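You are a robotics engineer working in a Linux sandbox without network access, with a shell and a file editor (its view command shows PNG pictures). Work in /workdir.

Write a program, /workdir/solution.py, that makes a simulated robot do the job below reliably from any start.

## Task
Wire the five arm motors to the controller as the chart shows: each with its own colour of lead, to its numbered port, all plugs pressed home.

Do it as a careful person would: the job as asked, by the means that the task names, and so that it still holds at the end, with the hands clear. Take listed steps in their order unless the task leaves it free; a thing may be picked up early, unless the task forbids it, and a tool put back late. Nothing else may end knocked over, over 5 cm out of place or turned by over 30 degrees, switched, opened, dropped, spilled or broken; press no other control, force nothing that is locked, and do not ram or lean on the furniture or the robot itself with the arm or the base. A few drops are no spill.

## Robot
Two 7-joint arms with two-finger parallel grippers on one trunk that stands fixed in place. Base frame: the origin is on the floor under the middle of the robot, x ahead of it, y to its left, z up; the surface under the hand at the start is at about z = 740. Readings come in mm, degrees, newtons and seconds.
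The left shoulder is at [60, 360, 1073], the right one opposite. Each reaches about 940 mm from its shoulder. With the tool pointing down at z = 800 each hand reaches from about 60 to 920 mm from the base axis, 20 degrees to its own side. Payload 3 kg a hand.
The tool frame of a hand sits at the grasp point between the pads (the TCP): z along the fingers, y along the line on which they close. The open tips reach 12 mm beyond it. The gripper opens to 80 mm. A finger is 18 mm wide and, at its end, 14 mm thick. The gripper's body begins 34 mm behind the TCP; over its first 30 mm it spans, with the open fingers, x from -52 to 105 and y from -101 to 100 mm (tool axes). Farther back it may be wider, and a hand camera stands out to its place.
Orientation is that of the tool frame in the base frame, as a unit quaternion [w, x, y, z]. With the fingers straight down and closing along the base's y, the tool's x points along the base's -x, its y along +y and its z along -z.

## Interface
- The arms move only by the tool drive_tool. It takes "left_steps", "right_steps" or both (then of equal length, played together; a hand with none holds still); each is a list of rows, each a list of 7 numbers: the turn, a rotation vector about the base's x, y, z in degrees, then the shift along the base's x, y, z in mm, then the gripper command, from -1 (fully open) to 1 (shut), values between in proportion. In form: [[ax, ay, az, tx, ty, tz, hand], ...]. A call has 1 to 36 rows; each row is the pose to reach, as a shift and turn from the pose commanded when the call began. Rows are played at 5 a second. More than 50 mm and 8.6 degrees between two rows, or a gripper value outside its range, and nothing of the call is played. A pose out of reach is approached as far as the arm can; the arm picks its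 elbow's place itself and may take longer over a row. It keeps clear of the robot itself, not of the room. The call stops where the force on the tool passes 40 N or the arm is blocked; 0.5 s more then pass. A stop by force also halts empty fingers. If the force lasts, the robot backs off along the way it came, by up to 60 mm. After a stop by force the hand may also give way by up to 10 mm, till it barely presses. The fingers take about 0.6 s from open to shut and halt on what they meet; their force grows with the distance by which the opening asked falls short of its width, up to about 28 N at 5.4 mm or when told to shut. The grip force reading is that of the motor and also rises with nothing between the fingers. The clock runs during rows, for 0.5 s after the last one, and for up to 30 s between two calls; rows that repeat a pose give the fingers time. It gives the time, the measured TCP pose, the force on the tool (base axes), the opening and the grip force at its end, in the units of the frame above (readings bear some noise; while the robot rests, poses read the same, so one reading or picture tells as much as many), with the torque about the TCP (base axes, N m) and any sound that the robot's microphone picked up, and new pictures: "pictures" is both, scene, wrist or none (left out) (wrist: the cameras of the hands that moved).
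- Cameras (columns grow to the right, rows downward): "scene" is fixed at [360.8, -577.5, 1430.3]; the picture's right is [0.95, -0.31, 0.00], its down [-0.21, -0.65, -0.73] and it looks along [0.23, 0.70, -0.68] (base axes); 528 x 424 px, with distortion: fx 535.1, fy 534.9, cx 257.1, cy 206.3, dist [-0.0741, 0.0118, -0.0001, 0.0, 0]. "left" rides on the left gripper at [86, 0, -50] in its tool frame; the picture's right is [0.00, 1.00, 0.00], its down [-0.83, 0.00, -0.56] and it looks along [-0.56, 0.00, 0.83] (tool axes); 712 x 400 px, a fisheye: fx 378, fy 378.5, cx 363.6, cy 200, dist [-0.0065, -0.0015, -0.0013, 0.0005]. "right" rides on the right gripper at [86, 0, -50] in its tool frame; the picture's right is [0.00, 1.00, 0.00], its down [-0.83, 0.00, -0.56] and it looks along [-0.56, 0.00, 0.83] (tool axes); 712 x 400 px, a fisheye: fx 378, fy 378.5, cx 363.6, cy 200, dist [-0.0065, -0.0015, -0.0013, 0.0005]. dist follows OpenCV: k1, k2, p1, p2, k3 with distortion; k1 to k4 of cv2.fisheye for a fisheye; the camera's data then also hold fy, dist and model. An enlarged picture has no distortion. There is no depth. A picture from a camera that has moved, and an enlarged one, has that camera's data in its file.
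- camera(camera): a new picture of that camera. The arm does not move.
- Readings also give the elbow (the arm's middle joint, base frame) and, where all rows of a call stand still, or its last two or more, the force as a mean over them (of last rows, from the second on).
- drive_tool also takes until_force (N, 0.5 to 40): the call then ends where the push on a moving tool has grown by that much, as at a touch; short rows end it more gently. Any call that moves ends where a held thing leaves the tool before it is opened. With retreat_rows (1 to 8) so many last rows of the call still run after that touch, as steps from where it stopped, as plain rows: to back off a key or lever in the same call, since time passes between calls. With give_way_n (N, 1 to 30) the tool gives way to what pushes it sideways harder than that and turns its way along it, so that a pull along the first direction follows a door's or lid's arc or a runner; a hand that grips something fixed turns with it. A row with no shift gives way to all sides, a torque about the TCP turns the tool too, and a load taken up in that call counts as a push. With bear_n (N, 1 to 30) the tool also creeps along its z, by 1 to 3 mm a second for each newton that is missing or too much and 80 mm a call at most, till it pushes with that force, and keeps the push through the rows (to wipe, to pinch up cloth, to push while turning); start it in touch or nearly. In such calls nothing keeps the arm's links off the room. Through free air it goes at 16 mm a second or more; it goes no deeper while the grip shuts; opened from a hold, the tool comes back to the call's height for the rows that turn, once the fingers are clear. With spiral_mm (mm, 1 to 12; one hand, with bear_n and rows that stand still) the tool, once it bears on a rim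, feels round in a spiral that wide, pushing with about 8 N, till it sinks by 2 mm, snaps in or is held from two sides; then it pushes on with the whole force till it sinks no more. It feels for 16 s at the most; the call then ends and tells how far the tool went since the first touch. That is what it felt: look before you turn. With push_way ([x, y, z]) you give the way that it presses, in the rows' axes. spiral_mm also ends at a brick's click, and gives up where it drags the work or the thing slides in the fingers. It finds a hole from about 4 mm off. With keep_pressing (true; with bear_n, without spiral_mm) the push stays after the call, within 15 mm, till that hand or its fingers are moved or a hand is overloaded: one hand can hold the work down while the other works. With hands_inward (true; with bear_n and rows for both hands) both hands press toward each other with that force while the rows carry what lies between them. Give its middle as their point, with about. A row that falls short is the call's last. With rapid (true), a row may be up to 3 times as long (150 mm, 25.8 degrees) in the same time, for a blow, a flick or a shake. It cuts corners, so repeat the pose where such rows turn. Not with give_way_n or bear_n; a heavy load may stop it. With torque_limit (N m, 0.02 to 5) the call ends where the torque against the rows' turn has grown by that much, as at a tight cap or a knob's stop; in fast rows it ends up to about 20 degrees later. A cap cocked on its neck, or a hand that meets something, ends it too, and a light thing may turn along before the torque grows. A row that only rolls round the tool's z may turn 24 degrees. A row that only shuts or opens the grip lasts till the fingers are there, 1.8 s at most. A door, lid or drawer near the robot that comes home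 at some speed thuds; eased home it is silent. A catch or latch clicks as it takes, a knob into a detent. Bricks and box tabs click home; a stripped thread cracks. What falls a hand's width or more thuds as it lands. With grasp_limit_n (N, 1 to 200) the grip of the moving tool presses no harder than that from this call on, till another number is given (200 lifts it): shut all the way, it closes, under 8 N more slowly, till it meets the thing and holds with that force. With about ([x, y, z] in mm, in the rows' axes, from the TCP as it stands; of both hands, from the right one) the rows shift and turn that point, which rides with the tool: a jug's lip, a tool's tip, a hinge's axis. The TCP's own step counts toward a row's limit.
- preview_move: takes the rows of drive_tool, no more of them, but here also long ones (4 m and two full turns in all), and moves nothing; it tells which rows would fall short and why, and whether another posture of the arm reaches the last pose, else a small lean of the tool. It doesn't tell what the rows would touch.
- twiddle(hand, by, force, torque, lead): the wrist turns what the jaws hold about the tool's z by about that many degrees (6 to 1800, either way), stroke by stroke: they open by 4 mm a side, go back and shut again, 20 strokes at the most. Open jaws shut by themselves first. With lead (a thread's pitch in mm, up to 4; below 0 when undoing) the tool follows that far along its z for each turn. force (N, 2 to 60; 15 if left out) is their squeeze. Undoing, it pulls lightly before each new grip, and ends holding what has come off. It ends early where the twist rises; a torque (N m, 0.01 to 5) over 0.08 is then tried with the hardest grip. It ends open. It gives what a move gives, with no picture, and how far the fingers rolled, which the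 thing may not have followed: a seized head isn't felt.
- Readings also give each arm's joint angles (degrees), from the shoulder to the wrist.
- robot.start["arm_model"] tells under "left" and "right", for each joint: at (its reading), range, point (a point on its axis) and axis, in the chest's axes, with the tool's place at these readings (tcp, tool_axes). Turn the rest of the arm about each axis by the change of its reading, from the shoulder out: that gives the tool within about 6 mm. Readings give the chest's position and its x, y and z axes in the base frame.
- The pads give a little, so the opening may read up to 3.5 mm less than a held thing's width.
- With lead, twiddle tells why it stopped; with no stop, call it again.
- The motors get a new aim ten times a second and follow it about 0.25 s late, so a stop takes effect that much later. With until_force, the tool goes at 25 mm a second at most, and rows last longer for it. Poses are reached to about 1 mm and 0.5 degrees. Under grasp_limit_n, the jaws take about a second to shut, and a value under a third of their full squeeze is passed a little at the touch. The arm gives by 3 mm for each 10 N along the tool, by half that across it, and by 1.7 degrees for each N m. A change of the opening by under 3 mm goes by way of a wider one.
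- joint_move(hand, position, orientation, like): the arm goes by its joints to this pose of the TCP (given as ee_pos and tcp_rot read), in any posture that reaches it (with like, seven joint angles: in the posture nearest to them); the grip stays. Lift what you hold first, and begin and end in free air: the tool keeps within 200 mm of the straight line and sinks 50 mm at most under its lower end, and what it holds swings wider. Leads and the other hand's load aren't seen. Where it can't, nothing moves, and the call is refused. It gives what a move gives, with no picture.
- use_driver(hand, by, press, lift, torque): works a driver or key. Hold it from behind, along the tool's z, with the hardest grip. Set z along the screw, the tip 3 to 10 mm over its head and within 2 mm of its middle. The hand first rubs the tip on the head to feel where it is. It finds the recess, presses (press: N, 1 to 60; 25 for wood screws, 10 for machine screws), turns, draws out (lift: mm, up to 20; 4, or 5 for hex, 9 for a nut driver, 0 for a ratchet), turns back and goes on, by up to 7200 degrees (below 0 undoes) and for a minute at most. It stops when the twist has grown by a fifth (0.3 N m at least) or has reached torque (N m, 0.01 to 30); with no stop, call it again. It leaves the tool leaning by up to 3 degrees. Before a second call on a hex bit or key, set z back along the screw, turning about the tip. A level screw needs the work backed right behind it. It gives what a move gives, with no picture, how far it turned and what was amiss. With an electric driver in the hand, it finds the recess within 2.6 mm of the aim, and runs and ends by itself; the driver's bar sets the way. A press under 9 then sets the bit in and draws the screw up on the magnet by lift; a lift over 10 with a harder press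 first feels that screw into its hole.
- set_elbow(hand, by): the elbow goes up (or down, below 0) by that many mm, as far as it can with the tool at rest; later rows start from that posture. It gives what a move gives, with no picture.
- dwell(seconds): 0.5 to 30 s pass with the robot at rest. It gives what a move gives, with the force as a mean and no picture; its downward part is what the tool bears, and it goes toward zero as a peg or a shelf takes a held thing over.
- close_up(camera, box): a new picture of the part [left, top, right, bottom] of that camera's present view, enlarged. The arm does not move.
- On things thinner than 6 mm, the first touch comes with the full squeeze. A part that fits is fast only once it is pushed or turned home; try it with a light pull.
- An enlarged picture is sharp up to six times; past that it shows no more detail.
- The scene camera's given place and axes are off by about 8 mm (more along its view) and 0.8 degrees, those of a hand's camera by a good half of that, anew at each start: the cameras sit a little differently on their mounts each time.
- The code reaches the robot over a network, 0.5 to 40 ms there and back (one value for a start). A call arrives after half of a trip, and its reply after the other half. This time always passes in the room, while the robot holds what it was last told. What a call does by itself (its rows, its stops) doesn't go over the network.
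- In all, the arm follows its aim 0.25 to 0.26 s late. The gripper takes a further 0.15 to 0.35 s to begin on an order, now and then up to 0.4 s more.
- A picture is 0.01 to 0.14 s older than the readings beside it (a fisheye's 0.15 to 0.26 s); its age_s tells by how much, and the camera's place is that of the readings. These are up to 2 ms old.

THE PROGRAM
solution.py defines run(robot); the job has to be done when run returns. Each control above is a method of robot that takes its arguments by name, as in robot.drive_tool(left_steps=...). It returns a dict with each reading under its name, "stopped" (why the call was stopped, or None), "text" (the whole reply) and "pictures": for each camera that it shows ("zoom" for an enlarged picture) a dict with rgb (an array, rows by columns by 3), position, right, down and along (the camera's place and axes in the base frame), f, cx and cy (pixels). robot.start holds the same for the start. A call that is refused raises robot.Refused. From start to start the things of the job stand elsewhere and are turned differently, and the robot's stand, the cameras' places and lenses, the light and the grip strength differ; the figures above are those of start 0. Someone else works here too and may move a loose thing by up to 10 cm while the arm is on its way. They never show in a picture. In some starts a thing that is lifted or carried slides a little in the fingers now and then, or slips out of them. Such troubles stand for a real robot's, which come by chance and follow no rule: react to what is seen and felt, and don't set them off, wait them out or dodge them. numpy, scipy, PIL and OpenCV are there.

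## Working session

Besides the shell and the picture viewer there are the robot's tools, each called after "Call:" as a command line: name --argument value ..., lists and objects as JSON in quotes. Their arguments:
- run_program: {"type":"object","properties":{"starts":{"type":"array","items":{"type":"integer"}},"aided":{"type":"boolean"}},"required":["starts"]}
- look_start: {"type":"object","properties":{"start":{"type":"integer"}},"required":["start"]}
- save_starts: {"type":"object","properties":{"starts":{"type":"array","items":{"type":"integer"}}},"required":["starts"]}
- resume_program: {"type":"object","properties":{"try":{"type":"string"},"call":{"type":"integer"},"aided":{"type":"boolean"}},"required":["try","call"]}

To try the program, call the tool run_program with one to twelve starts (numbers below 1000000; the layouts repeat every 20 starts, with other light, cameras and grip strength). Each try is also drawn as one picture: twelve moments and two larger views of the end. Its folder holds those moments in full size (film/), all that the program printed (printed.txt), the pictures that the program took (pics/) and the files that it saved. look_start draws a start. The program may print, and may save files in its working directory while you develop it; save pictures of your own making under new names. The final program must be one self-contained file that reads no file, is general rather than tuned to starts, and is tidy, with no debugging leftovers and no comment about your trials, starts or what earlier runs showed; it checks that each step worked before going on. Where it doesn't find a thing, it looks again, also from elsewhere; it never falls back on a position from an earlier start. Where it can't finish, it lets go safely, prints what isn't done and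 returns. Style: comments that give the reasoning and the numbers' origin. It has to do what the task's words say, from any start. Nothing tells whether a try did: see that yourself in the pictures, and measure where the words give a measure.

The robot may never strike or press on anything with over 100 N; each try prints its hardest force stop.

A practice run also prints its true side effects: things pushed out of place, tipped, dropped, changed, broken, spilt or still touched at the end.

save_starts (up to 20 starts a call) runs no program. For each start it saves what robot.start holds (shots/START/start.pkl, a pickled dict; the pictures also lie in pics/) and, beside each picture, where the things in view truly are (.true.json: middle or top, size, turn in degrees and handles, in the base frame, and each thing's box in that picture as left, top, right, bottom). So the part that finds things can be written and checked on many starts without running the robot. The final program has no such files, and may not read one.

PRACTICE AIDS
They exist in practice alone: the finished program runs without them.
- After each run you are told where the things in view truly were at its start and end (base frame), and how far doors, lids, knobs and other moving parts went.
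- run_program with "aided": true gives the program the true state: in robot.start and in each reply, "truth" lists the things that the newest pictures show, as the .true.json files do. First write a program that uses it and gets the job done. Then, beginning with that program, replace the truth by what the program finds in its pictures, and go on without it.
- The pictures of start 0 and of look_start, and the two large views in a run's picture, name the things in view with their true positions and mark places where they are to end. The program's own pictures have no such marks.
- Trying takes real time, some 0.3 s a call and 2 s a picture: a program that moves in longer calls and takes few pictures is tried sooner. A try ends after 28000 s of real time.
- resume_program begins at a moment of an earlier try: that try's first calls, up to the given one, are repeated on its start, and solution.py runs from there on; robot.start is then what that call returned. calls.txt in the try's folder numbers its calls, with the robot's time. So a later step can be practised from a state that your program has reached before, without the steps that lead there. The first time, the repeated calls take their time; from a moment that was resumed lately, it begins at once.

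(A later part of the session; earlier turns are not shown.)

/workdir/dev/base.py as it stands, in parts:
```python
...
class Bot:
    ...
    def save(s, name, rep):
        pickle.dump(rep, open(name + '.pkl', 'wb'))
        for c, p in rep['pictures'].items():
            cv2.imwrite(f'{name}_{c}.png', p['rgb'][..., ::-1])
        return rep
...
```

```bash
cd /workdir && sed -n 1,330p src/d_job.py
```

```text
# --------------------------------------------------------------------------------------- job

def grip(pitch, behind):
    """The tool in a plug's frame, for fingers at that pitch while the plug points down."""
    return Pose([0, 0, -behind], aim(0, 90).T @ aim(0, pitch))


# From the side the pads cover the body's front 8 mm, which leaves its rear half to the other
# hand. Under a slant of 33 the camera would meet the table when the plug is set.
GRIPS = {'side': grip(0, -1).back(5.5), 'rear': grip(90, 23.5), 'slant': grip(40, 20)}


def flipped(plug):
    """The same plug, for both its faces are alike."""
    return plug @ Pose([0, 0, 0], turn(180 * UP))


def facing(plug, R):
    return plug if plug.R[:, 1] @ R[:, 1] > 0 else flipped(plug)


def is_square(width):
    """A body that is square between the pads reads 16.1 to 16.8, one held by its corners 20."""
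    return 15.3 < width < 17.5


class Job:
    def __init__(self, robot):
        self.arms = Arms(robot)
        self.troubles = (Trouble, robot.Refused)
        self.board = self.chart = None
        self.motor = self.colour = self.port = None  # the present lead
        self.seated = set()
        self.kind = dict.fromkeys(HANDS)  # of each hand's grip: None, 'any' or a name in GRIPS
        self.held = {}  # hand: its plug's pose in the tool's frame
        self.setbacks = 0  # with the present lead; each new attempt differs by it
        self.tried = []  # places where the present lead was reached for

    # ---- the scene

    def pair(self, place, angle, pitch):
        """Mirrored poses for both hands in the board's frame; the numbers are the left hand's."""
        return {hand: self.board @ Pose(np.multiply(place, [1, SIDE[hand], 1]), aim(angle * SIDE[hand], pitch))
                for hand in HANDS}

    def survey(self, attempt):
        """Find the board exactly, with it the cameras' seats, and return the chart's rows."""
        arms = self.arms
        if attempt:
            arms.go({hand: Pose([500 + 40 * attempt, 200 * SIDE[hand], 1100], aim(0, 90)) for hand in HANDS})
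        self.board = find_board([arms.look(hand) for hand in HANDS])
        pictures, chart_pictures = [], []
        for place, angle, pitch in (([20, 135, 150], 0, 90), ([-90, 140, 223], 0, 55), ([55, 100, 160], -90, 90)):
            arms.go(self.pair(np.add(place, np.multiply(attempt, [-10, 8, 10])), angle, pitch))
            for hand in HANDS:
                pictures.append((hand, arms.zoom(hand, self.board([55, 50 * SIDE[hand], 0]), 150).picture))
                if pitch < 90:
                    chart_pictures.append((hand, arms.look(hand).picture))
        self.board, arms.seats = calibrate(self.board, pictures)
        views = [View(picture, arms.seats[hand]) for hand, picture in chart_pictures]
        self.chart = find_chart(views, self.board)
        return read_chart(views, self.chart)

    def socket(self, name):
        """The pose of a plug that is home in that socket."""
        return self.board @ Pose(SOCKETS[name], aim(0, 90))

    def solid(self, points):
        """How deep points lie in the board, seated plugs, the chart's stand or a side wall."""
        local = self.board.inverse()(points)
        boxes = [MOTOR_ROW, CONTROLLER] + [(SOCKETS[name] - [8, 10, 0], SOCKETS[name] + [8, 10, 45])
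                                           for name in self.seated]
        return np.max([depth_in(local, *box) for box in boxes]
                      + [chart_depth(points, self.chart), abs(local[..., 1]) - 480], 0)

    def parked(self, hand, look=0):
        """Beside the board and above its leads, looking down on the table from one of three places."""
        return self.pair(([50, 300, 290], [-130, 200, 270], [70, 170, 290])[look % 3], -90, 90)[hand]

    def station(self, height):
        """Where leads change hands: over free table in front of the board."""
        return np.array([min(self.board.p[0] - 130, 480), 0, height])

    def port_hands(self):
        """The hands that reach the present port while the other one reaches the motor."""
        def spare(hand, other):
            motor = self.socket(self.motor)
            # By the arm model, a wrist cannot bend up to the slant within 255 of its shoulder's y.
            return min(reach_left(hand, self.socket(self.port) @ GRIPS['rear']),
                       reach_left(other, motor @ GRIPS['slant']), 360 - SIDE[other] * motor.p[1] - 255)

        enough = min(15, max(spare(*pair) for pair in OTHER.items()))
        return [hand for hand in HANDS if spare(hand, OTHER[hand]) >= enough]

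    # ---- grips

    def close(self, hand, kind, plug):
        """Grip a plug; to lift it, any hold on its body will do."""
        width = self.arms.jaws(hand, 0)
        if not (10 < width < 30 if kind == 'any' else is_square(width)):
            raise Trouble(f'the jaws came to {width} mm')
        self.kind[hand] = kind
        # The pads centre the plug and turn it parallel to themselves.
        seen = self.arms.pose(hand).inverse() @ plug
        nose = unit(seen.R[:, 2] * [1, 0, 1])
        self.held[hand] = Pose(seen.p * [1, 0, 1], np.column_stack([np.cross([0, 1, 0], nose), [0, 1, 0], nose]))

    def release(self, hand, opening):
        self.kind[hand] = None
        self.arms.jaws(hand, opening)

    def plug(self, hand):
        return self.arms.pose(hand) @ self.held[hand]

    def check_hold(self, hand):
        """Measure the plug in the hand; a grip that is no longer fit for its use counts as 'any'."""
        tool, kind = self.arms.pose(hand), self.kind[hand]
        view = self.arms.zoom(hand, self.plug(hand)(MIDDLE), 30)
        score, plug = held_plug(view, self.colour, tool, self.held[hand])
        # The cable often hides a plug held from behind; then the last measure stands.
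        if score > (0.5 if kind == 'rear' else 0.35):
            self.held[hand] = tool.inverse() @ plug
        actual = self.held[hand].inverse()
        tilt = rotvec(actual.R @ GRIPS[kind].R.T)[1]
        tips = actual(hand_points(17)[0])[:, 2].max()
        # The fingers must leave room for the other hand's or clear the socket, the camera the table.
        if not {'side': score > 0.35 and abs(tilt) < 25 and -6 < actual.p[2] < 7,
                'rear': tips < -1.5 and abs(tilt) < 18,
                'slant': score > 0.35 and tips < -1.5 and -7 < tilt < 20}[kind]:
            self.kind[hand] = 'any'
            raise Trouble(f'the {kind} grip is not true')

    # ---- from the table

    def plugs_seen(self, view, around, radius):
        """[(score, pose)] of the present colour's plugs on the table, or dropped on the board."""
        span = np.arange(-radius, radius)
        surface = grid(around[0] + span, around[1] + span, [self.board.p[2] - BOARD_HEIGHT + 6])[:, :, 0]
        if self.setbacks:
            local = self.board.inverse()(surface)
            surface[np.maximum(depth_in(local, *MOTOR_ROW), depth_in(local, *CONTROLLER)) > 0, 2] += BOARD_HEIGHT
        sight = np.linspace(surface[::5, ::5], view.position, 40)
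        hidden = cv2.resize(self.solid(sight).max(0), surface.shape[:2]) > 2
        surface[hidden | (view.project(surface)[..., 1] > 310)] = np.nan  # below that row are the fingers
        return lying_plugs(view, self.colour, surface)

    def plan_pick(self, hands, sightings):
        """The best (hand, tool pose, plug) for gripping one of the plugs from above."""
        plugs = []
        for score, plug in sorted(sightings, key=lambda sighting: -sighting[0]):
            if all(np.linalg.norm(plug(MIDDLE) - other(MIDDLE)) > 12 for _, other in plugs):
                plugs.append((score, plug))
        fingers, bulk = hand_points(32)
        port_hands, plans = self.port_hands(), []
        for hand, (score, plug), flip, skew, pitch in itertools.product(
                hands, plugs, (0, 180), (0, 15, -15, 30, -30, 40, -40), (90, 80, 70, 62, 105, 120)):
            R = aim(azimuth(plug.R[:, 2]) + flip + skew, pitch)
            tool = Pose(plug(MIDDLE) - 6 * R[:, 2], R)
            tool += (plug(MIDDLE)[2] - 3 - tool(fingers)[:, 2].min()) * UP  # tips 3 over what it lies on
            room = -self.solid(tool(np.r_[fingers, bulk])).max()
            reach = min(reach_left(hand, tool), reach_left(hand, tool.back(40) + 50 * UP))
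            beside = min([-depth_in(other.inverse()(tool(fingers)), [-7, -9, -32], [7, 9, NOSE]).max()
                          for _, other in plugs if other is not plug] + [3])
            # A skewed plug turns into line as the jaws shut, but a square grip is surer.
            cost = (abs(skew) / 15 + abs(pitch - 85) / 30 + abs(wrap(azimuth(R[:, 1]) - 90 - inward(hand))) / 90
                    + max(15 - room, 0) / 2 + max(25 - reach, 0) / 4 + (3 - beside) / 2
                    + 10 * max(1 - score, 0) + 2 * (hand not in port_hands)
                    + np.hypot(*(tool.p - self.arms.pose(hand).p)[:2]) / 60
                    + 3 * sum(np.linalg.norm(place - plug(MIDDLE)) < 15 for place in self.tried))
            if room > 2 and reach > 3:
                plans.append((cost, hand, tool, plug))
        if not plans:
            raise Trouble('no plug of it is in sight and in reach')
        return min(plans, key=lambda plan: plan[0])[1:]

    def pick(self):
        """Lift the lead by one plug."""
        arms = self.arms
        arms.opening = dict.fromkeys(HANDS, 50)
        arms.go({hand: self.parked(hand, len(self.tried)) for hand in HANDS})
        arms.untwist()
        sightings = [sighting for hand in HANDS for sighting in
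                     self.plugs_seen(arms.look(hand), self.board([30, 130 * SIDE[hand], 0]), 350)]
        aimed_at = np.zeros(3)
        try:
            hand, tool, plug = self.plan_pick(HANDS, sightings)
            arms.opening[hand], aimed_at = 32, plug(MIDDLE)
            # The lead may be moved meanwhile: go down only on what a near view confirms.
            for _ in range(4):
                hover = tool.back(40) + 50 * UP
                above = max(hover.p[2] + 70, self.board.p[2] + 150)
                arms.go(*[{hand: pose + max(above - pose.p[2], 0) * UP} for pose in (arms.pose(hand), hover)],
                        {hand: hover, OTHER[hand]: self.parked(OTHER[hand])})
                _, tool, plug = self.plan_pick([hand], self.plugs_seen(arms.look(hand), plug(MIDDLE), 130))
                shift, angle = arms.miss(hand, tool.back(40) + 50 * UP)
                if shift < 25 and angle < 35:
                    break
            else:
                raise Trouble('it does not lie still')
        finally:
            self.tried.append(aimed_at)
        arms.go({hand: tool.back(55)}, {hand: tool.back(30)}, step=20, rest=0)
        arms.creep(hand, tool)
        self.close(hand, 'any', facing(plug, tool.R))

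    def raised(self, hand):
        """Legs that lift a lead within the arm's reach and bring it forward past the board's end."""
        tool = self.arms.pose(hand)
        if tool.p[2] > 1000:
            return []
        R = aim(azimuth(tool.R[:, 1]) - 90, 80)
        return [{hand: tool.back(50)}] + [{hand: Pose([min(tool.p[0], x), tool.p[1], 1140], R)}
                                          for x in (600, self.station(0)[0] + 30)]

    def trail(self, hand, R):
        """Where the lead's free end hangs, from a hand with these axes.

        The cable is stiff, so its end hangs aside, the way it leaves the hand. A plug held from
        behind sends it out past the palm, on the camera's side.
        """
        if self.held[hand].R[2, 2] > 0.85:
            return 35 * unit(R[:, 0] * [1, 1, 0]) - 208 * UP
        rear = -R @ self.held[hand].R[:, 2]
        return 62 * unit(rear * [1, 1, 0]) - (253 - 35 * rear[2]) * UP

    def put_down(self, hand):
        """Lay the lead out in front of the board."""
        R = aim(inward(hand), 80)
        # Dragged farther than it is lowered, the cable cannot curl up. Dragged away from the
        # side where it leaves, it cannot wind round a finger.
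        way = np.sign(self.trail(hand, R)[1]) * heading(90)
        low = Pose(self.station(780) - 130 * way, R)
        self.arms.go(*self.raised(hand), {hand: Pose(self.station(1040) + 170 * way, R)}, {hand: low}, step=30)
        self.release(hand, 50)
        self.arms.go({hand: low + 40 * (UP - way)}, {hand: low + 200 * UP})

    # ---- from hand to hand

    def take(self, hand, kind):
        """Grip the plug that hangs from the other hand."""
        arms, holder = self.arms, OTHER[hand]
        # The forearm of a slanting hand rises toward the holder, unless the lead hangs high.
        place, bearing = ((self.station(990), inward(hand)) if kind == 'side' else
                          ([440, 90 * SIDE[holder], 1190], -76 * SIDE[hand]))
        spot = Pose(place, aim(bearing, 90))
        # A cable keeps some of a sharp bend, so the holder leans the way that lowers the plug's rear.
        R = aim(inward(holder) + (0, 25, -25)[self.setbacks % 3], 100 if self.held[holder].R[0, 2] > 0.7 else 70)
        arms.opening[hand] = 54
        arms.go(*self.raised(holder), {holder: Pose(spot.p - self.trail(holder, R), R),
                                       hand: (spot @ grip(20, 10)).back(140)}, rest=8)

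        def tool_for(plug):
            # A hand that points up has its wrist at the table. A steep one would push the cable
            # away, and its forearm would meet the holder.
            square = elevation(plug.R[:, 0])  # the pitch of a hand that meets the plug squarely
            if kind == 'side':
                return plug @ grip(np.clip(np.clip(square, -10, 25) - square, -15, 20), -1).back(5.5)
            return plug @ grip(np.clip(max(min(38 - square, 43), -10 - square), 38, 57), 20)

        def twist(plug):
            return wrap(bearing - azimuth(tool_for(plug).R[:, 2]))

        def carry(plug):
            """The holder's motion that brings the plug to the spot and faces it to the taker."""
            return Pose(spot.p, turn(twist(plug) * UP)) @ Pose(-plug.p)

        def awkward(plug):
            pitch = -elevation(tool_for(plug).R[:, 2])
            return (max(15 - reach_left(holder, carry(plug) @ arms.pose(holder)), 0) + abs(twist(plug)) / 60
                    + 4 * max(-12 - pitch, 0, pitch - (30 if kind == 'side' else 44)))

        # After each move the hanging end swings or creeps for 4 to 8 s, so two looks have to agree.
        plug, near = spot, False
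        for _ in range(9):
            last, guess = plug, plug if near else spot
            score, plug = hanging_plug(arms.zoom(hand, guess(MIDDLE), 55 if near else 100), self.colour, guess)
            if score < 0.5 or elevation(plug.R[:, 2]) > -12:
                raise Trouble('no plug is seen hanging')
            shift = np.linalg.norm(plug(MIDDLE) - last(MIDDLE))
            if shift > 40 and not near:
                continue
            plug = min(plug, flipped(plug), key=awkward)
            if awkward(plug) > 22:
                raise Trouble('the plug hangs too crooked')
            # The taker itself follows a twist of up to 17.
            if abs(twist(plug)) > 17 or np.linalg.norm(plug.p - spot.p) > 50:
                lift, plug = carry(plug) @ arms.pose(holder), carry(plug) @ plug
                arms.go({holder: lift, hand: tool_for(plug).back(65)}, step=25, rest=8)
            elif near and shift < 3:
                break
            else:
                arms.go({hand: tool_for(plug).back(50)}, step=25)
            near = True
        else:
            raise Trouble('the hanging plug does not come square and to rest')
        tool = tool_for(plug)
        arms.go({hand: tool.back(30)}, {hand: tool}, step=12, rest=0)
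        arms.settle(hand, tool, 1.5)
        self.close(hand, kind, plug)

    def hand_over(self, hand):
        """Let the first plug go, and grip from behind the one that the other hand has taken."""
        arms, giver = self.arms, OTHER[hand]
        if hand not in self.port_hands():
            # The hands swap their parts. Side by side, they bend the cable least.
            arms.go({giver: Pose(self.station(1100) + [0, 50 * SIDE[giver], 0], aim(inward(giver), 90)),
                     hand: Pose(self.station(1120) + [0, 110 * SIDE[hand], 0], aim(inward(hand), 55))}, step=30)
            self.kind[giver] = 'any'
            self.release(hand, 40)
            return arms.untwist()
        offer = Pose(self.station(1040), aim(inward(giver), 35))
        # Here the cable is slack, and the plug that is let go swings down clear of the giver.
        arms.go({giver: offer, hand: Pose(offer.p + [0, 110 * SIDE[hand], 140], aim(inward(hand), 70))}, step=30)
        self.release(hand, 40)
        self.check_hold(giver)
        plug = facing(self.plug(giver), arms.pose(hand).R)
        tool = plug @ GRIPS['rear']
        arms.go({hand: tool.back(70)}, {hand: tool.back(15)}, step=25, rest=0)
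        arms.creep(hand, tool)
        self.close(hand, 'rear', plug)
        self.release(giver, 44)
        arms.go({giver: offer.back(30)}, {giver: offer.back(60), hand: tool.back(80)}, rest=0)
        arms.untwist()

    # ---- into the sockets

    def insert(self, hand, name):
        """Press the plug in until it snaps; where it lands on the rim, feel for the opening."""
```

```bash
cd /workdir && sed -n 330,800p src/d_job.py
```

```text
        """Press the plug in until it snaps; where it lands on the rim, feel for the opening."""
        arms = self.arms
        for _ in range(2):
            self.check_hold(hand)
            tool = self.socket(name) @ self.held[hand].inverse()
            arms.go({hand: tool + (NOSE + 10) * UP}, {hand: tool + (NOSE + 2) * UP}, step=10, rest=0)
            arms.settle(hand, tool + (NOSE + 2) * UP, 0.7)
            # The catch takes over 10 N, for which the arm gives by 3 mm and more.
            arms.sounds.clear()
            arms.go({hand: tool + -7 * UP}, step=2, rest=1, until_force=17)
            if not arms.sounds:
                arms.drive({hand: np.zeros((2, 6))}, bear_n=18, spiral_mm=5, push_way=[0, 0, -1])
            if arms.sounds[-1:] == ['snap']:
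                # Take the load off (5 N for each mm), so that the fingers do not jump as they open.
                arms.go({hand: arms.pose(hand) + 0.2 * arms.reading[hand + '_ft_force'][2] * UP}, rest=0)
                self.seated.add(name)
                return self.release(hand, 30)
            arms.go({hand: arms.pose(hand) + 18 * UP}, step=10)
        self.kind[hand] = 'any'
        raise Trouble(f'the plug did not snap into {name}')

    def set_port(self, hand):
        """Bring both plugs down together, 160 to 190 apart, so that the cable stays slack."""
        other = OTHER[hand]
        self.check_hold(other)
        self.check_hold(hand)
        tool = (self.socket(self.port) + (NOSE + 14) * UP) @ self.held[hand].inverse()
        # The motor hand waits in front of the motors, turned so that the hands stay 35 apart.
        R, side = aim(-65 * SIDE[other], 35), SIDE[other]
        self.arms.go({hand: tool + [-50, 0, 245], other: Pose(tool.p + [-190, 60 * side, 135], R)},
                     {hand: tool + 95 * UP, other: Pose(tool.p + [-160, 60 * side, 55], R)},
                     {hand: tool, other: Pose(tool.p + [-155, 65 * side, 33], R)}, step=35)
        self.insert(hand, self.port)

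    def set_motor(self, hand):
        """Clear the port hand away and swing to the front; kept steep, the wrist has range for it."""
        arms, other = self.arms, OTHER[hand]
        over = (self.socket(self.motor) + (NOSE + 22) * UP) @ self.held[hand].inverse()
        steep = Pose(arms.pose(hand).p + [-5, -30 * SIDE[hand], 17], aim(-40 * SIDE[hand], 72))
        arms.go({other: arms.pose(other) + [-20, 0, 150]}, {other: self.parked(other), hand: steep},
                {hand: Pose(over.p + [-30, 0, 25], aim(0, 65))}, {hand: over})
        self.insert(hand, self.motor)
        away = arms.pose(hand).back(60)
        arms.go({hand: away}, {hand: Pose(away.p + 130 * UP, aim(0, 75))})

    def unplug(self, name):
        """A lead with one loose end is taken up again by the end whose place is known."""
        arms, tool = self.arms, self.socket(name) @ GRIPS['rear']
        port_hands = self.port_hands()
        hand = max(HANDS, key=lambda hand: min(reach_left(hand, tool), 15) + (hand in port_hands))
        arms.opening[hand] = 34
        arms.go({hand: tool + [-40, 0, 200], OTHER[hand]: self.parked(OTHER[hand])},
                {hand: tool.back(70)}, {hand: tool.back(20)}, step=30)
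        arms.creep(hand, tool)
        self.seated.remove(name)
        self.close(hand, 'rear', self.socket(name))
        arms.go({hand: tool.back(25)}, step=3)

    # ---- the order of things

    def step(self):
        """Do the next thing for the present lead, going by what the hands hold."""
        holder = {kind: hand for hand, kind in self.kind.items() if kind}
        ends = self.seated & {self.motor, self.port}
        if ends and 'slant' in holder:
            self.set_motor(holder['slant'])
        elif ends:
            self.unplug(ends.pop())
        elif 'slant' in holder:
            self.set_port(holder['rear'])
        elif 'side' in holder:
            self.hand_over(OTHER[holder['side']])
        elif holder.get('rear') in self.port_hands():
            self.take(OTHER[holder['rear']], 'slant')
        elif holder:
            self.take(OTHER[holder.popitem()[1]], 'side')
        else:
            self.pick()

    def regroup(self, afresh):
        """After a trouble: keep one grip at most (afresh: none), and park the empty hands."""
        arms = self.arms
        holders = sorted((hand for hand in HANDS if self.kind[hand] and arms.width(hand) > 1.2),
                         key=lambda hand: arms.pose(hand).R[2, 2])  # the steeper hand is kept
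        if self.seated & {self.motor, self.port}:
            holders = []
        if len(holders) == 2 and arms.pose(holders[0]).p[2] < 950:
            arms.go({hand: arms.pose(hand) + [-110, 0, 150] for hand in HANDS}, step=30)
        for hand in sorted(set(HANDS) - set(holders[:1]), key=lambda hand: arms.pose(hand).p[2]):
            self.release(hand, 34)
            tool = arms.pose(hand)
            # Low down the way out leads up. High up it is level, as the other hand may be above.
            away = Pose([*tool.back(60).p[:2], max(tool.p[2], 950)], tool.R)
            arms.go({hand: tool.back(60 if tool.p[2] < 900 else 10)}, {hand: away}, {hand: self.parked(hand)}, step=30)
        if all(arms.pose(hand).p[2] > 950 for hand in HANDS):
            arms.untwist()
        for hand in holders[:1]:
            if self.kind[hand] != 'rear' or not is_square(arms.width(hand)):
                self.kind[hand] = 'any'
            if afresh:
                self.put_down(hand)

    def wire(self, row):
        """Work on one lead until both its plugs are home, or nine setbacks have come."""
        self.motor, self.colour, self.port = row
        self.setbacks, self.tried, mended = 0, [], 0
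        while not self.seated >= {self.motor, self.port} or mended < self.setbacks:
            try:
                if mended < self.setbacks:
                    self.regroup(afresh=self.setbacks % 3 == 0 or self.setbacks > 9)
                    mended = self.setbacks
                    if self.setbacks >= 9:
                        return
                else:
                    self.step()
            except self.troubles as trouble:
                print(f'{self.colour} lead: {trouble}')
                self.setbacks += 1
                if self.setbacks > 12:
                    raise

    def inspect(self, rows):
        """Strike from the seated plugs each one that neither camera sees home."""
        self.arms.opening = dict.fromkeys(HANDS, 80)
        for look in (0, 2):
            self.arms.go({hand: self.parked(hand, look) for hand in HANDS})
            rows = [(name, colour) for name, colour in rows if name in self.seated and not any(
                is_home(self.arms.zoom(hand, self.socket(name)(MIDDLE), 45), colour, self.socket(name))
                for hand in HANDS[::1 if SOCKETS[name][1] > 0 else -1])]
            if not rows:
                break
        self.seated -= {name for name, _ in rows}


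def run(robot):
    job = Job(robot)
    for attempt in range(4):
        try:
            rows = job.survey(attempt)
            break
        except job.troubles as trouble:
            print(f'Looking again: {trouble}')
    else:
        print('Not done: no motor is wired, for the board or the chart could not be made out.')
        return
    # Long runs come first: they lie flat, while the slack of short ones stands in the way.
    rows.sort(key=lambda row: -np.linalg.norm(SOCKETS[row[0]] - SOCKETS[row[2]]))
    try:
        for _ in range(3):
            for row in rows:
                job.wire(row)
            job.inspect([(name, colour) for motor, colour, port in rows for name in (motor, port)])
            if len(job.seated) == len(SOCKETS):
                break
    except job.troubles as trouble:
        print(f'Giving up: {trouble}')
        robot.drive_tool(**{hand + '_steps': [[0] * 6 + [0]] for hand in HANDS})
    for motor, colour, port in rows:
        done = job.seated >= {motor, port}
        print(f"{'Done' if done else 'Not done'}: {motor} by the {colour} lead to port {port}")
```

```bash
cd /workdir && cat dev/lg.sh; cat dev/ed.py; cat build.py; ls runs/025_start46 | head -30; W=230 dev/lg.sh 025_start46 170 215
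```

```text
#!/bin/bash
# lg.sh run from to
awk -v a=$2 -v b=$3 '{ if (match($0,/#[0-9]+/)) n=substr($0,RSTART+1,RLENGTH-1)+0; if (n>=a && n<=b) print }' runs/$1/log.txt | sed -E "${F:-s/ F\[[^]]*\]//g}; s/ +/ /g; s/\[ /[/g; s/'//g; s/, /,/g; s/\[(SHOULDER|ELBOW|WRIST|GRIPPER|WAIST|[1-5])(,[A-Z1-5]+)*\]//" | cut -c1-${W:-200}

def sub(f,a,b):
    s=open(f).read(); assert s.count(a)==1,(f,a,s.count(a)); open(f,'w').write(s.replace(a,b))
def between(f,a,b,new):
    s=open(f).read(); i=s.index(a); j=s.index(b,i) if b else len(s); open(f,'w').write(s[:i]+new+s[j:])
A,B,C,D=['src/'+f for f in ('a_base.py','b_plugs.py','c_arms.py','d_job.py')]
"""build.py [final] [assist] [state=path] [stop=expr] [extra=file]"""
import sys, base64, re
args = dict(a.split('=', 1) if '=' in a else (a, 1) for a in sys.argv[1:])
text = ''.join(open('src/' + f).read() for f in ('a_base.py', 'b_plugs.py', 'c_arms.py', 'd_job.py'))
if 'final' not in args:
    st = args.get('state')
    text += f"\nASSIST = {'assist' in args}\nSTOP = {args.get('stop')!r}\nONLY = {args.get('only')!r}\nCALL0 = {int(re.findall(r'state_([0-9]+)', st)[0]) if st else 0}\n"
    text += f"STATE = {base64.b64encode(open(st, 'rb').read()) if st else None!r}\n" + open('dev/hooks.py').read()
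    if 'extra' in args: text += open(args['extra']).read()
compile(text, 'solution.py', 'exec')
open('solution.py', 'w').write(text)
013_calib_None.pkl
013_chart_None.pkl
016_lying_yellow.pkl
017_lying_yellow.pkl
019_lying_yellow.pkl
025_hang_yellow.pkl
027_hang_yellow.pkl
029_hang_yellow.pkl
031_hang_yellow.pkl
036_held_yellow.pkl
044_hang_yellow.pkl
046_hang_yellow.pkl
048_hang_yellow.pkl
050_hang_yellow.pkl
052_hang_yellow.pkl
055_held_yellow.pkl
056_held_yellow.pkl
058_held_yellow.pkl
068_held_yellow.pkl
083_lying_green.pkl
084_lying_green.pkl
086_lying_green.pkl
091_hang_green.pkl
093_hang_green.pkl
095_hang_green.pkl
101_held_green.pkl
108_hang_green.pkl
110_hang_green.pkl
112_hang_green.pkl
114_hang_green.pkl
 hang #170 0.79 guess [439.8 -5.9 996.4] c [440.3 -6.4 996.3] yaw -4 tilt 19 | true [440.0,-6.0,996.0] yaw -3 tilt 20
 #171 t331.6 n8 l [441.1,1.5,988.6] w54.1 q[17 2 12 143 102 60 -152] e321
 #172 t332.9 n1 l [441.2,1.4,988.6] w16.3 q[17 2 12 143 102 60 -152] e320
STEP #172 t332.9 white {left: side,right: any}  23:44:35
 #173 t335.3 n9 l [452.3,0.5,1039.6] w16.3 q[19 -7 15 140 83 45 -119] e328 r [452.2,-110.2,1181.3] w16.1 q[18 -23 7 129 23 67 -73] e-362
 #174 t336.4 n1 r [452.2,-110.2,1181.3] w40.4 q[18 -23 7 129 23 67 -73] e-362
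 held #175 0.84 moved [-0.3 0.1 -0.2] [-0.1 0.9 -0.8] c [452.5 -9.3 1045. ] yaw 1 tilt 35 | true [452.0,-8.0,1045.0] yaw 1 tilt 35
 #176 t339.1 n9 r [453.5,-27.5,1070.2] w40.4 q[26 -12 8 138 48 44 -89] e-344
 #177 t341.0 n7 {until_force: 7} r [451.5,-17.9,1057.5] w40.4 q[27 -10 8 138 49 42 -90] e-340
 #178 t342.1 n1 r [451.9,-17.9,1057.5] w16.0 q[27 -10 8 138 49 41 -90] e-340
 #179 t343.2 n1 l [451.5,0.6,1039.5] w44.2 q[19 -7 15 140 83 45 -119] e328
 #180 t344.9 n6 l [451.3,48.9,1073.8] w44.2 q[16 -15 11 143 76 52 -114] e345 r [453.9,-65.1,1121.5] w16.0 q[24 -19 4 137 43 52 -87] e-366
STEP #180 t344.9 white {left: None,right: rear}  23:45:00
 #181 t349.0 n18 l [408.5,36.0,1248.8] w54.1 q[18 -38 14 145 88 47 -97] e379 r [438.9,-55.3,1398.7] w16.0 q[21 -14 9 89 19 94 -57] e-348
 hang #182 0.78 guess [440. -90. 1198.] c [464.3 -78.4 1201.7] yaw -72 tilt 14 | true [465.0,-81.0,1202.0] yaw -76 tilt 15
 #183 t358.0 n24 l [426.0,-29.3,1242.0] w54.1 q[16 -27 23 135 78 40 -78] e351 r [417.8,-112.4,1395.1] w16.0 q[24 1 4 66 12 130 -144] e-318
 hang #184 0.74 guess [440.2 -88. 1197.8] c [465.7 -81. 1202.6] yaw -72 tilt 12 | true [465.0,-81.0,1202.0] yaw -76 tilt 15
REGROUP #184 t358.0 white setbacks 1 afresh False {left: None,right: rear} 
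 #185 t361.3 n1 l [426.0,-29.3,1242.0] w34.1 q[16 -27 23 135 78 40 -78] e351
 #186 t365.4 n18 l [630.9,239.5,1078.6] w34.1 q[0 6 12 110 -2 64 -77] e341
STEP #186 t365.4 white {left: None,right: rear}  23:45:41
 #187 t370.3 n22 l [409.7,37.7,1248.1] w54.2 q[16 -38 14 145 88 49 -97] e376 r [426.9,-57.1,1398.5] w16.0 q[22 -9 6 82 22 104 -81] e-341
 hang #188 0.75 guess [440. -90. 1198.] c [459.6 -72.8 1199. ] yaw -82 tilt 15 | true [460.0,-74.0,1199.0] yaw -52 tilt 15
 #189 t379.5 n25 l [422.9,-29.9,1240.6] w54.2 q[15 -28 24 136 81 40 -93] e348 r [424.3,-121.1,1397.5] w16.0 q[24 6 9 58 1 136 -174] e-299
 hang #190 0.74 guess [439. -88.1 1197.7] c [440.5 -85.8 1198.2] yaw 44 tilt 14 | true [440.0,-85.0,1198.0] yaw 40 tilt 15
 #191 t385.1 n15 l [427.4,-29.5,1241.9] w54.2 q[14 -27 24 135 77 42 -80] e344 r [409.1,-112.6,1396.9] w16.0 q[22 0 7 66 12 130 -146] e-321
 hang #192 0.70 guess [440.1 -88.1 1197.8] c [440. -84.5 1198.2] yaw 36 tilt 13 | true [440.0,-85.0,1198.0] yaw 40 tilt 15
 #193 t390.4 n14 l [425.9,-31.3,1241.9] w54.2 q[14 -27 24 135 78 41 -82] e344 r [400.9,-104.2,1396.2] w16.0 q[21 -5 6 74 18 123 -126] e-334
 hang #194 0.71 guess [439.9 -88.1 1197.8] c [437.6 -87.5 1197.1] yaw -6 tilt 13 | true [438.0,-87.0,1197.0] yaw -6 tilt 14
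 #195 t396.1 n15 l [427.2,-31.6,1244.2] w54.2 q[13 -27 25 134 75 41 -77] e343 r [413.7,-118.0,1397.4] w16.0 q[22 1 7 65 11 132 -149] e-315
 hang #196 0.70 guess [440.2 -88.3 1197.8] c [438. -88. 1197.] yaw -6 tilt 12 | true [438.0,-87.0,1197.0] yaw -6 tilt 14
 #197 t401.5 n15 l [428.0,-32.4,1243.1] w54.2 q[13 -27 25 134 74 42 -76] e342 r [429.4,-124.9,1398.5] w16.0 q[24 7 9 56 1 137 -175] e-299
 hang #198 0.71 guess [440.3 -88.3 1197.8] c [438.1 -88.3 1197.2] yaw -6 tilt 13 | true [438.0,-87.0,1197.0] yaw -6 tilt 14
 #199 t406.9 n15 l [427.7,-30.7,1243.1] w54.2 q[13 -27 25 134 75 42 -76] e344 r [446.5,-125.2,1397.8] w16.0 q[25 10 12 53 -10 136 -200] e-290
 hang #200 0.73 guess [440.2 -88.2 1197.8] c [442.1 -88.2 1198.3] yaw 66 tilt 13 | true [442.0,-88.0,1199.0] yaw 63 tilt 14
 #201 t413.0 n18 l [426.8,-31.8,1243.0] w54.2 q[14 -27 25 134 76 41 -78] e347 r [416.0,-116.1,1397.1] w16.0 q[21 2 8 64 12 132 -148] e-322
 hang #202 0.73 guess [440.2 -88.2 1197.8] c [442. -87.8 1198.2] yaw 67 tilt 13 | true [442.0,-88.0,1199.0] yaw 63 tilt 14
 #203 t419.3 n19 l [426.1,-30.7,1242.1] w54.2 q[14 -27 24 135 77 41 -78] e345 r [401.6,-87.5,1396.3] w16.0 q[19 -11 8 83 22 112 -100] e-345
 hang #204 0.73 guess [440.2 -88.2 1197.8] c [441.9 -87.7 1198.3] yaw 67 tilt 13 | true [442.0,-88.0,1199.0] yaw 63 tilt 14
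 #205 t425.6 n19 l [426.4,-31.0,1242.5] w54.2 q[14 -27 24 134 76 42 -77] e345 r [414.3,-56.2,1395.6] w16.0 q[17 -19 13 94 20 92 -52] e-353
REGROUP #205 t425.6 white setbacks 2 afresh False {left: None,right: rear} 
 #206 t426.9 n1 l [426.4,-31.0,1242.5] w34.0 q[14 -27 24 134 76 42 -77] e345
 #207 t431.0 n18 l [630.9,241.0,1079.2] w34.0 q[-3 6 15 110 -2 64 -77] e344
STEP #207 t431.0 white {left: None,right: rear}  23:48:03
 #208 t435.9 n22 l [408.8,37.7,1246.9] w54.2 q[14 -38 16 146 89 49 -98] e372 r [454.6,-58.3,1398.4] w16.0 q[14 -16 15 92 16 87 -35] e-340
 hang #209 0.76 guess [440. -90. 1198.] c [462.4 -89.8 1196.6] yaw 82 tilt 15 | true [462.0,-90.0,1197.0] yaw 80 tilt 16
 #210 t445.6 n28 l [426.8,-30.3,1240.5] w54.2 q[13 -28 25 135 81 42 -82] e345 r [415.0,-108.2,1399.9] w16.0 q[21 2 8 64 13 131 -143] e-316
 hang #211 0.76 guess [440. -87.9 1197.7] c [443.9 -85.8 1198.8] yaw 16 tilt 12 | true [444.0,-86.0,1199.0] yaw 13 tilt 15
 #212 t448.4 n2 l [434.3,-41.3,1236.4] w54.2 q[12 -25 27 133 76 41 -79] e337
 hang #213 0.74 guess [443.9 -85.8 1198.8] c [444.3 -87.5 1198.3] yaw 14 tilt 13 | true [444.0,-86.0,1199.0] yaw 13 tilt 15
 #214 t452.3 n8 l [445.0,-85.2,1210.4] w54.2 q[13 -16 31 128 78 36 -82] e322
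 #215 t453.8 n1 l [445.0,-85.3,1210.3] w16.6 q[13 -16 31 128 78 36 -82] e322
STEP #215 t453.8 white {left: slant,right: rear}  23:49:02
```

```bash
cd /workdir && ls runs/025_start46/film runs/025_start46/pics | head -40; cat runs/025_start46/calls.txt | sed -n 178,200p | cut -c1-200; cat dev/hooks.py
```

```text
runs/025_start46/film:
00_0s.png
01_28s.png
02_54s.png
03_98s.png
04_129s.png
05_166s.png
06_216s.png
07_272s.png
08_339s.png
09_478s.png
10_593s.png
11_726s.png

runs/025_start46/pics:
000_left.json
000_left.png
000_right.json
000_right.png
000_scene.json
000_scene.png
001_left.json
001_left.png
002_right.json
002_right.png
004_zoom.json
004_zoom.png
005_zoom.json
005_zoom.png
008_zoom.json
008_zoom.png
009_left.json
009_left.png
010_zoom.json
010_zoom.png
011_right.json
011_right.png
013_zoom.json
013_zoom.png
014_zoom.json
178 342.1 s drive_tool
179 343.2 s drive_tool
180 344.9 s drive_tool
181 349.0 s drive_tool
182 349.0 s close_up
183 358.0 s drive_tool
184 358.0 s close_up
185 361.3 s drive_tool
186 365.4 s drive_tool
187 370.3 s drive_tool
188 370.3 s close_up
189 379.5 s drive_tool
190 379.5 s close_up
191 385.1 s drive_tool
192 385.1 s close_up
193 390.4 s drive_tool
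194 390.4 s close_up
195 396.1 s drive_tool
196 396.2 s close_up
197 401.5 s drive_tool
198 401.5 s close_up
199 406.9 s drive_tool
200 406.9 s close_up


# =================================================================== DEV HOOKS (not in the final file)
import pickle as _pk, base64 as _b64, time as _time, traceback as _tb
np.set_printoptions(precision=1, suppress=True, linewidth=200)
class _D: n = CALL0; truth = []; job = None; k = 0; t = 0; log = open('log.txt', 'w')
def _log(*a, show=False):
    print(*a, file=_D.log, flush=True)
    if show: print(*a)
def _descr(q): return 'None' if q is None else f"c {q([0,0,-8])} yaw {wrap(azimuth(q.R[:,1]),180):.0f} tilt {np.degrees(np.arccos(np.clip(-q.R[2, 2],-1,1))):.0f}"
class _Robot:
    def __init__(s, r): s.r = r; s.start = r.start; s.Refused = r.Refused
    def __getattr__(s, name):
        def call(**kw):
            _D.n += 1
            rep = getattr(s.r, name)(**kw)
            if rep.get('pictures') and 'truth' in rep: _D.truth = rep['truth']
            if 'time_s' in rep:
                _D.t = rep['time_s']
                hs = [h for h in HANDS if h + '_steps' in kw or kw.get('hand') == h]
                _log(f" #{_D.n} t{_D.t} n{len(kw.get(hs[0] + '_steps', '')) if hs else 0}", name if name != 'drive_tool' else {k: v for k, v in kw.items() if 'steps' not in k} or '', *[f"{h[0]} {rep[h + '_ee_pos']} F{rep[h + '_ft_force']} w{rep[h + '_gripper_width']} q{np.round(rep[h + '_joint angles']).astype(int)} e{rep[h + '_elbow'][1]:.0f}" for h in hs])
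                extra = [l for l in rep['text'].split('\n') if not l.startswith(('time_s', 'left', 'right', 'chest', 'truth', 'stops so far'))]
                if extra: _log(f'   NOTE #{_D.n}', extra, show=any(w not in ('heard: snap',) and 'as much as was asked' not in w and not w.startswith(('stops so far', 'hardest press')) for w in extra))
            return rep
        return call
def _keep(name, **kw):
    _D.k += 1; j = _D.job
    _pk.dump(dict(kw, truth=_D.truth, colour=j.colour, seats=j.arms.seats, board=j.board and (j.board.p, j.board.R), chart=j.chart and (j.chart.p, j.chart.R), seated=set(j.seated),
                  tools={h: (j.arms.pose(h).p, j.arms.pose(h).R) for h in HANDS}, kind=dict(j.kind)), open(f'{_D.n:03d}_{name}_{j.colour}.pkl', 'wb'))
def _hand(view): return min(HANDS, key=lambda h: np.linalg.norm(_D.job.arms.pose(h)([86, 0, -50]) - view.position))
def _true(colour, near):
    T = [t for t in _D.truth if t['name'] == colour + ' plug']
    return min(T, key=lambda t: np.linalg.norm(near - t['centre'])) if T else None
def _tt(t): return '' if t is None else f"| true {t['centre']} yaw {wrap(t['yaw'],180):.0f} tilt {t.get('tilt')}"
_hanging, _held, _lying, _calibrate, _find_socket = hanging_plug, held_plug, lying_plugs, calibrate, find_socket
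def hanging_plug(view, colour, guess, spread=1):
    if spread > 1: _log('  wide'); return _hanging(view, colour, guess, spread)
    sc, q = _hanging(view, colour, guess); t = _true(colour, guess.p)
    _keep('hang', picture=view.picture, hand=_hand(view), guess=(guess.p, guess.R), fit=q and (q.p, q.R), score=sc)
    _log(f'  hang #{_D.n} {sc:.2f} guess {guess([0,0,-8])}', _descr(q), _tt(t))
    if ASSIST and t and (sc < .45 or np.linalg.norm(q([0, 0, -8]) - t['centre']) > 8 or abs(wrap(azimuth(q.R[:, 1]) - t['yaw'], 180)) > 15):
        seeds = [Pose(t['centre'], turn(heading(a) * t.get('tilt', 0)) @ aim(t['yaw'] - 90, 90)).back(-8) for a in range(0, 360, 30)]
        sc, q = fit_plug(view, colour, seeds, [1, 1, 1, 5, 5, 3]); _log(f'  ASSISTED hang #{_D.n} {sc:.2f}', _descr(q), show=True); sc = 1
    return sc, q
def held_plug(view, colour, tool, last):
    sc, q = _held(view, colour, tool, last); t = _true(colour, tool.p); rel = tool.inverse() @ q
    _keep('held', picture=view.picture, hand=_hand(view), last=(last.p, last.R), fit=(q.p, q.R), score=sc)
    _log(f'  held #{_D.n} {sc:.2f} moved {rel.p - last.p} {rotvec(rel.R @ last.R.T)}', _descr(q), _tt(t))
    if ASSIST and t and (sc < .35 or np.linalg.norm(q([0, 0, -8]) - t['centre']) > 3.5):
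        _log(f'  ASSISTED held #{_D.n}', show=True); return 1, tool @ last
    return sc, q
def lying_plugs(view, colour, surface):
    t0 = _time.process_time(); F = _lying(view, colour, surface)
    _keep('lying', picture=view.picture, hand=_hand(view), surface=surface.astype(np.float32)[::10, ::10])
    _log(f'  lying #{_D.n} {_time.process_time() - t0:.1f}s', [(round(float(s), 2), *q([0, 0, -8])[:2].round().astype(int).tolist(), int(azimuth(q.R[:, 2]))) for s, q in F], '| true', [(*t['centre'], t['yaw']) for t in _D.truth if t['name'] == colour + ' plug'])
    return F
_is_home = is_home
def is_home(view, colour, home):
    out = _is_home(view, colour, home); old = _D.job.colour; _D.job.colour = colour
    _keep('home', picture=view.picture, hand=_hand(view), home=(home.p, home.R)); _D.job.colour = old
    _log(f'  home #{_D.n} {colour} {home.p} {out}', show=not out); return out
def calibrate(board, pictures):
    _keep('calib', pictures=pictures); t0 = _time.process_time(); out = _calibrate(board, pictures)
    _log('  calibrated', out and (out[0].p, round(azimuth(out[0].R[:, 0]), 2), out[1]), f'from {board.p} in {_time.process_time() - t0:.1f}s', show=True); return out
_read_chart = read_chart
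def read_chart(views, chart):
    _keep('chart', pictures=[(_hand(v), v.picture) for v in views]); out = _read_chart(views, chart)
    _log('  chart', chart.p, out and ' '.join(m[:2] + c[0] + p for m, c, p in out), show=True); return out
def _plain(x):
    if isinstance(x, Pose): return ('POSE', x.p, x.R)
    if isinstance(x, dict): return {k: (np.zeros((400, 712, 0)) if k == 'rgb' else _plain(v)) for k, v in x.items()}
    if isinstance(x, (list, tuple)): return type(x)(_plain(v) for v in x)
    return x
def _rich(x):
    if isinstance(x, tuple) and len(x) == 3 and isinstance(x[0], str) and x[0] == 'POSE': return Pose(x[1], x[2])
    if isinstance(x, dict): return {k: _rich(v) for k, v in x.items()}
    if isinstance(x, (list, tuple)): return type(x)(_rich(v) for v in x)
    return x
_step, _init, _survey, _wire, _regroup = Job.step, Job.__init__, Job.survey, Job.wire, Job.regroup
def _state(self):
    _pk.dump(_plain(dict(job={k: v for k, v in vars(self).items() if k not in ('arms', 'troubles')}, arms={k: v for k, v in vars(self.arms).items() if k != 'robot'}, rows=_D.rows)), open(f'state_{_D.n}.pkl', 'wb'))
def step(self):
    if _D.resumed and _D.resumed[0] == self.colour: self.setbacks, self.tried = _D.resumed[1:]
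    _D.resumed = None
    _state(self)
    _log(f'STEP #{_D.n} t{_D.t} {self.colour}', self.kind, list(self.seated), _time.strftime('%T'))
    if STOP and eval(STOP, dict(job=self, n=_D.n, t=_D.t)): raise KeyboardInterrupt
    return _step(self)
def regroup(self, afresh):
    _log(f'REGROUP #{_D.n} t{_D.t} {self.colour} setbacks {self.setbacks} afresh {afresh}', self.kind, list(self.seated), show=True)
    return _regroup(self, afresh)
def init(self, robot):
    _D.job = self; _D.resumed = None
    if STATE:
        S = _rich(_pk.loads(_b64.b64decode(STATE))); robot.start = dict(S['arms']['reading'], pictures={h: S['arms']['first'][h][1] for h in HANDS}); _init(self, robot)
        vars(self).update(S['job']); vars(self.arms).update(S['arms']); _D.rows = S['rows']; _D.resumed = (self.colour, 0, self.tried)
    else: _init(self, robot)
def survey(self, attempt):
    if not STATE: _D.rows = _survey(self, attempt)
    return [r for r in _D.rows if not ONLY or r[1] in ONLY]
Job.step, Job.__init__, Job.survey, Job.regroup = step, init, survey, regroup
_inspect = Job.inspect
def inspect(self, rows):
    _inspect(self, rows)
    if ONLY: raise KeyboardInterrupt
Job.inspect = inspect
_run = run
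def run(robot):
    t0 = _time.time()
    try: _run(_Robot(robot))
    except KeyboardInterrupt: _log('stopped by hook', show=True)
    except Exception: _log(_tb.format_exc()[-900:], show=True)
    _log(f'END #{_D.n} t{_D.t} real {_time.time() - t0:.0f}s cpu {_time.process_time():.0f}s', sorted(_D.job.seated), show=True)
```

```bash
cd /workdir && python3 -c "
from PIL import Image
fs=['runs/025_start46/pics/%03d_zoom.png'%n for n in (182,184,188,190,192,194,196,198,200,202,204,209)]
ims=[Image.open(f).convert('RGB').resize((400,400)) for f in fs]
W=Image.new('RGB',(1600,1200))
for i,im in enumerate(ims): W.paste(im,((i%4)*400,(i//4)*400))
W.save('m.png')
"
```

```text
Traceback (most recent call last):
  File "<string>", line 4, in <module>
    ims=[Image.open(f).convert('RGB').resize((400,400)) for f in fs]
         ~~~~~~~~~~^^^
FileNotFoundError: [Errno 2] No such file or directory: 'runs/025_start46/pics/182_zoom.png'
```

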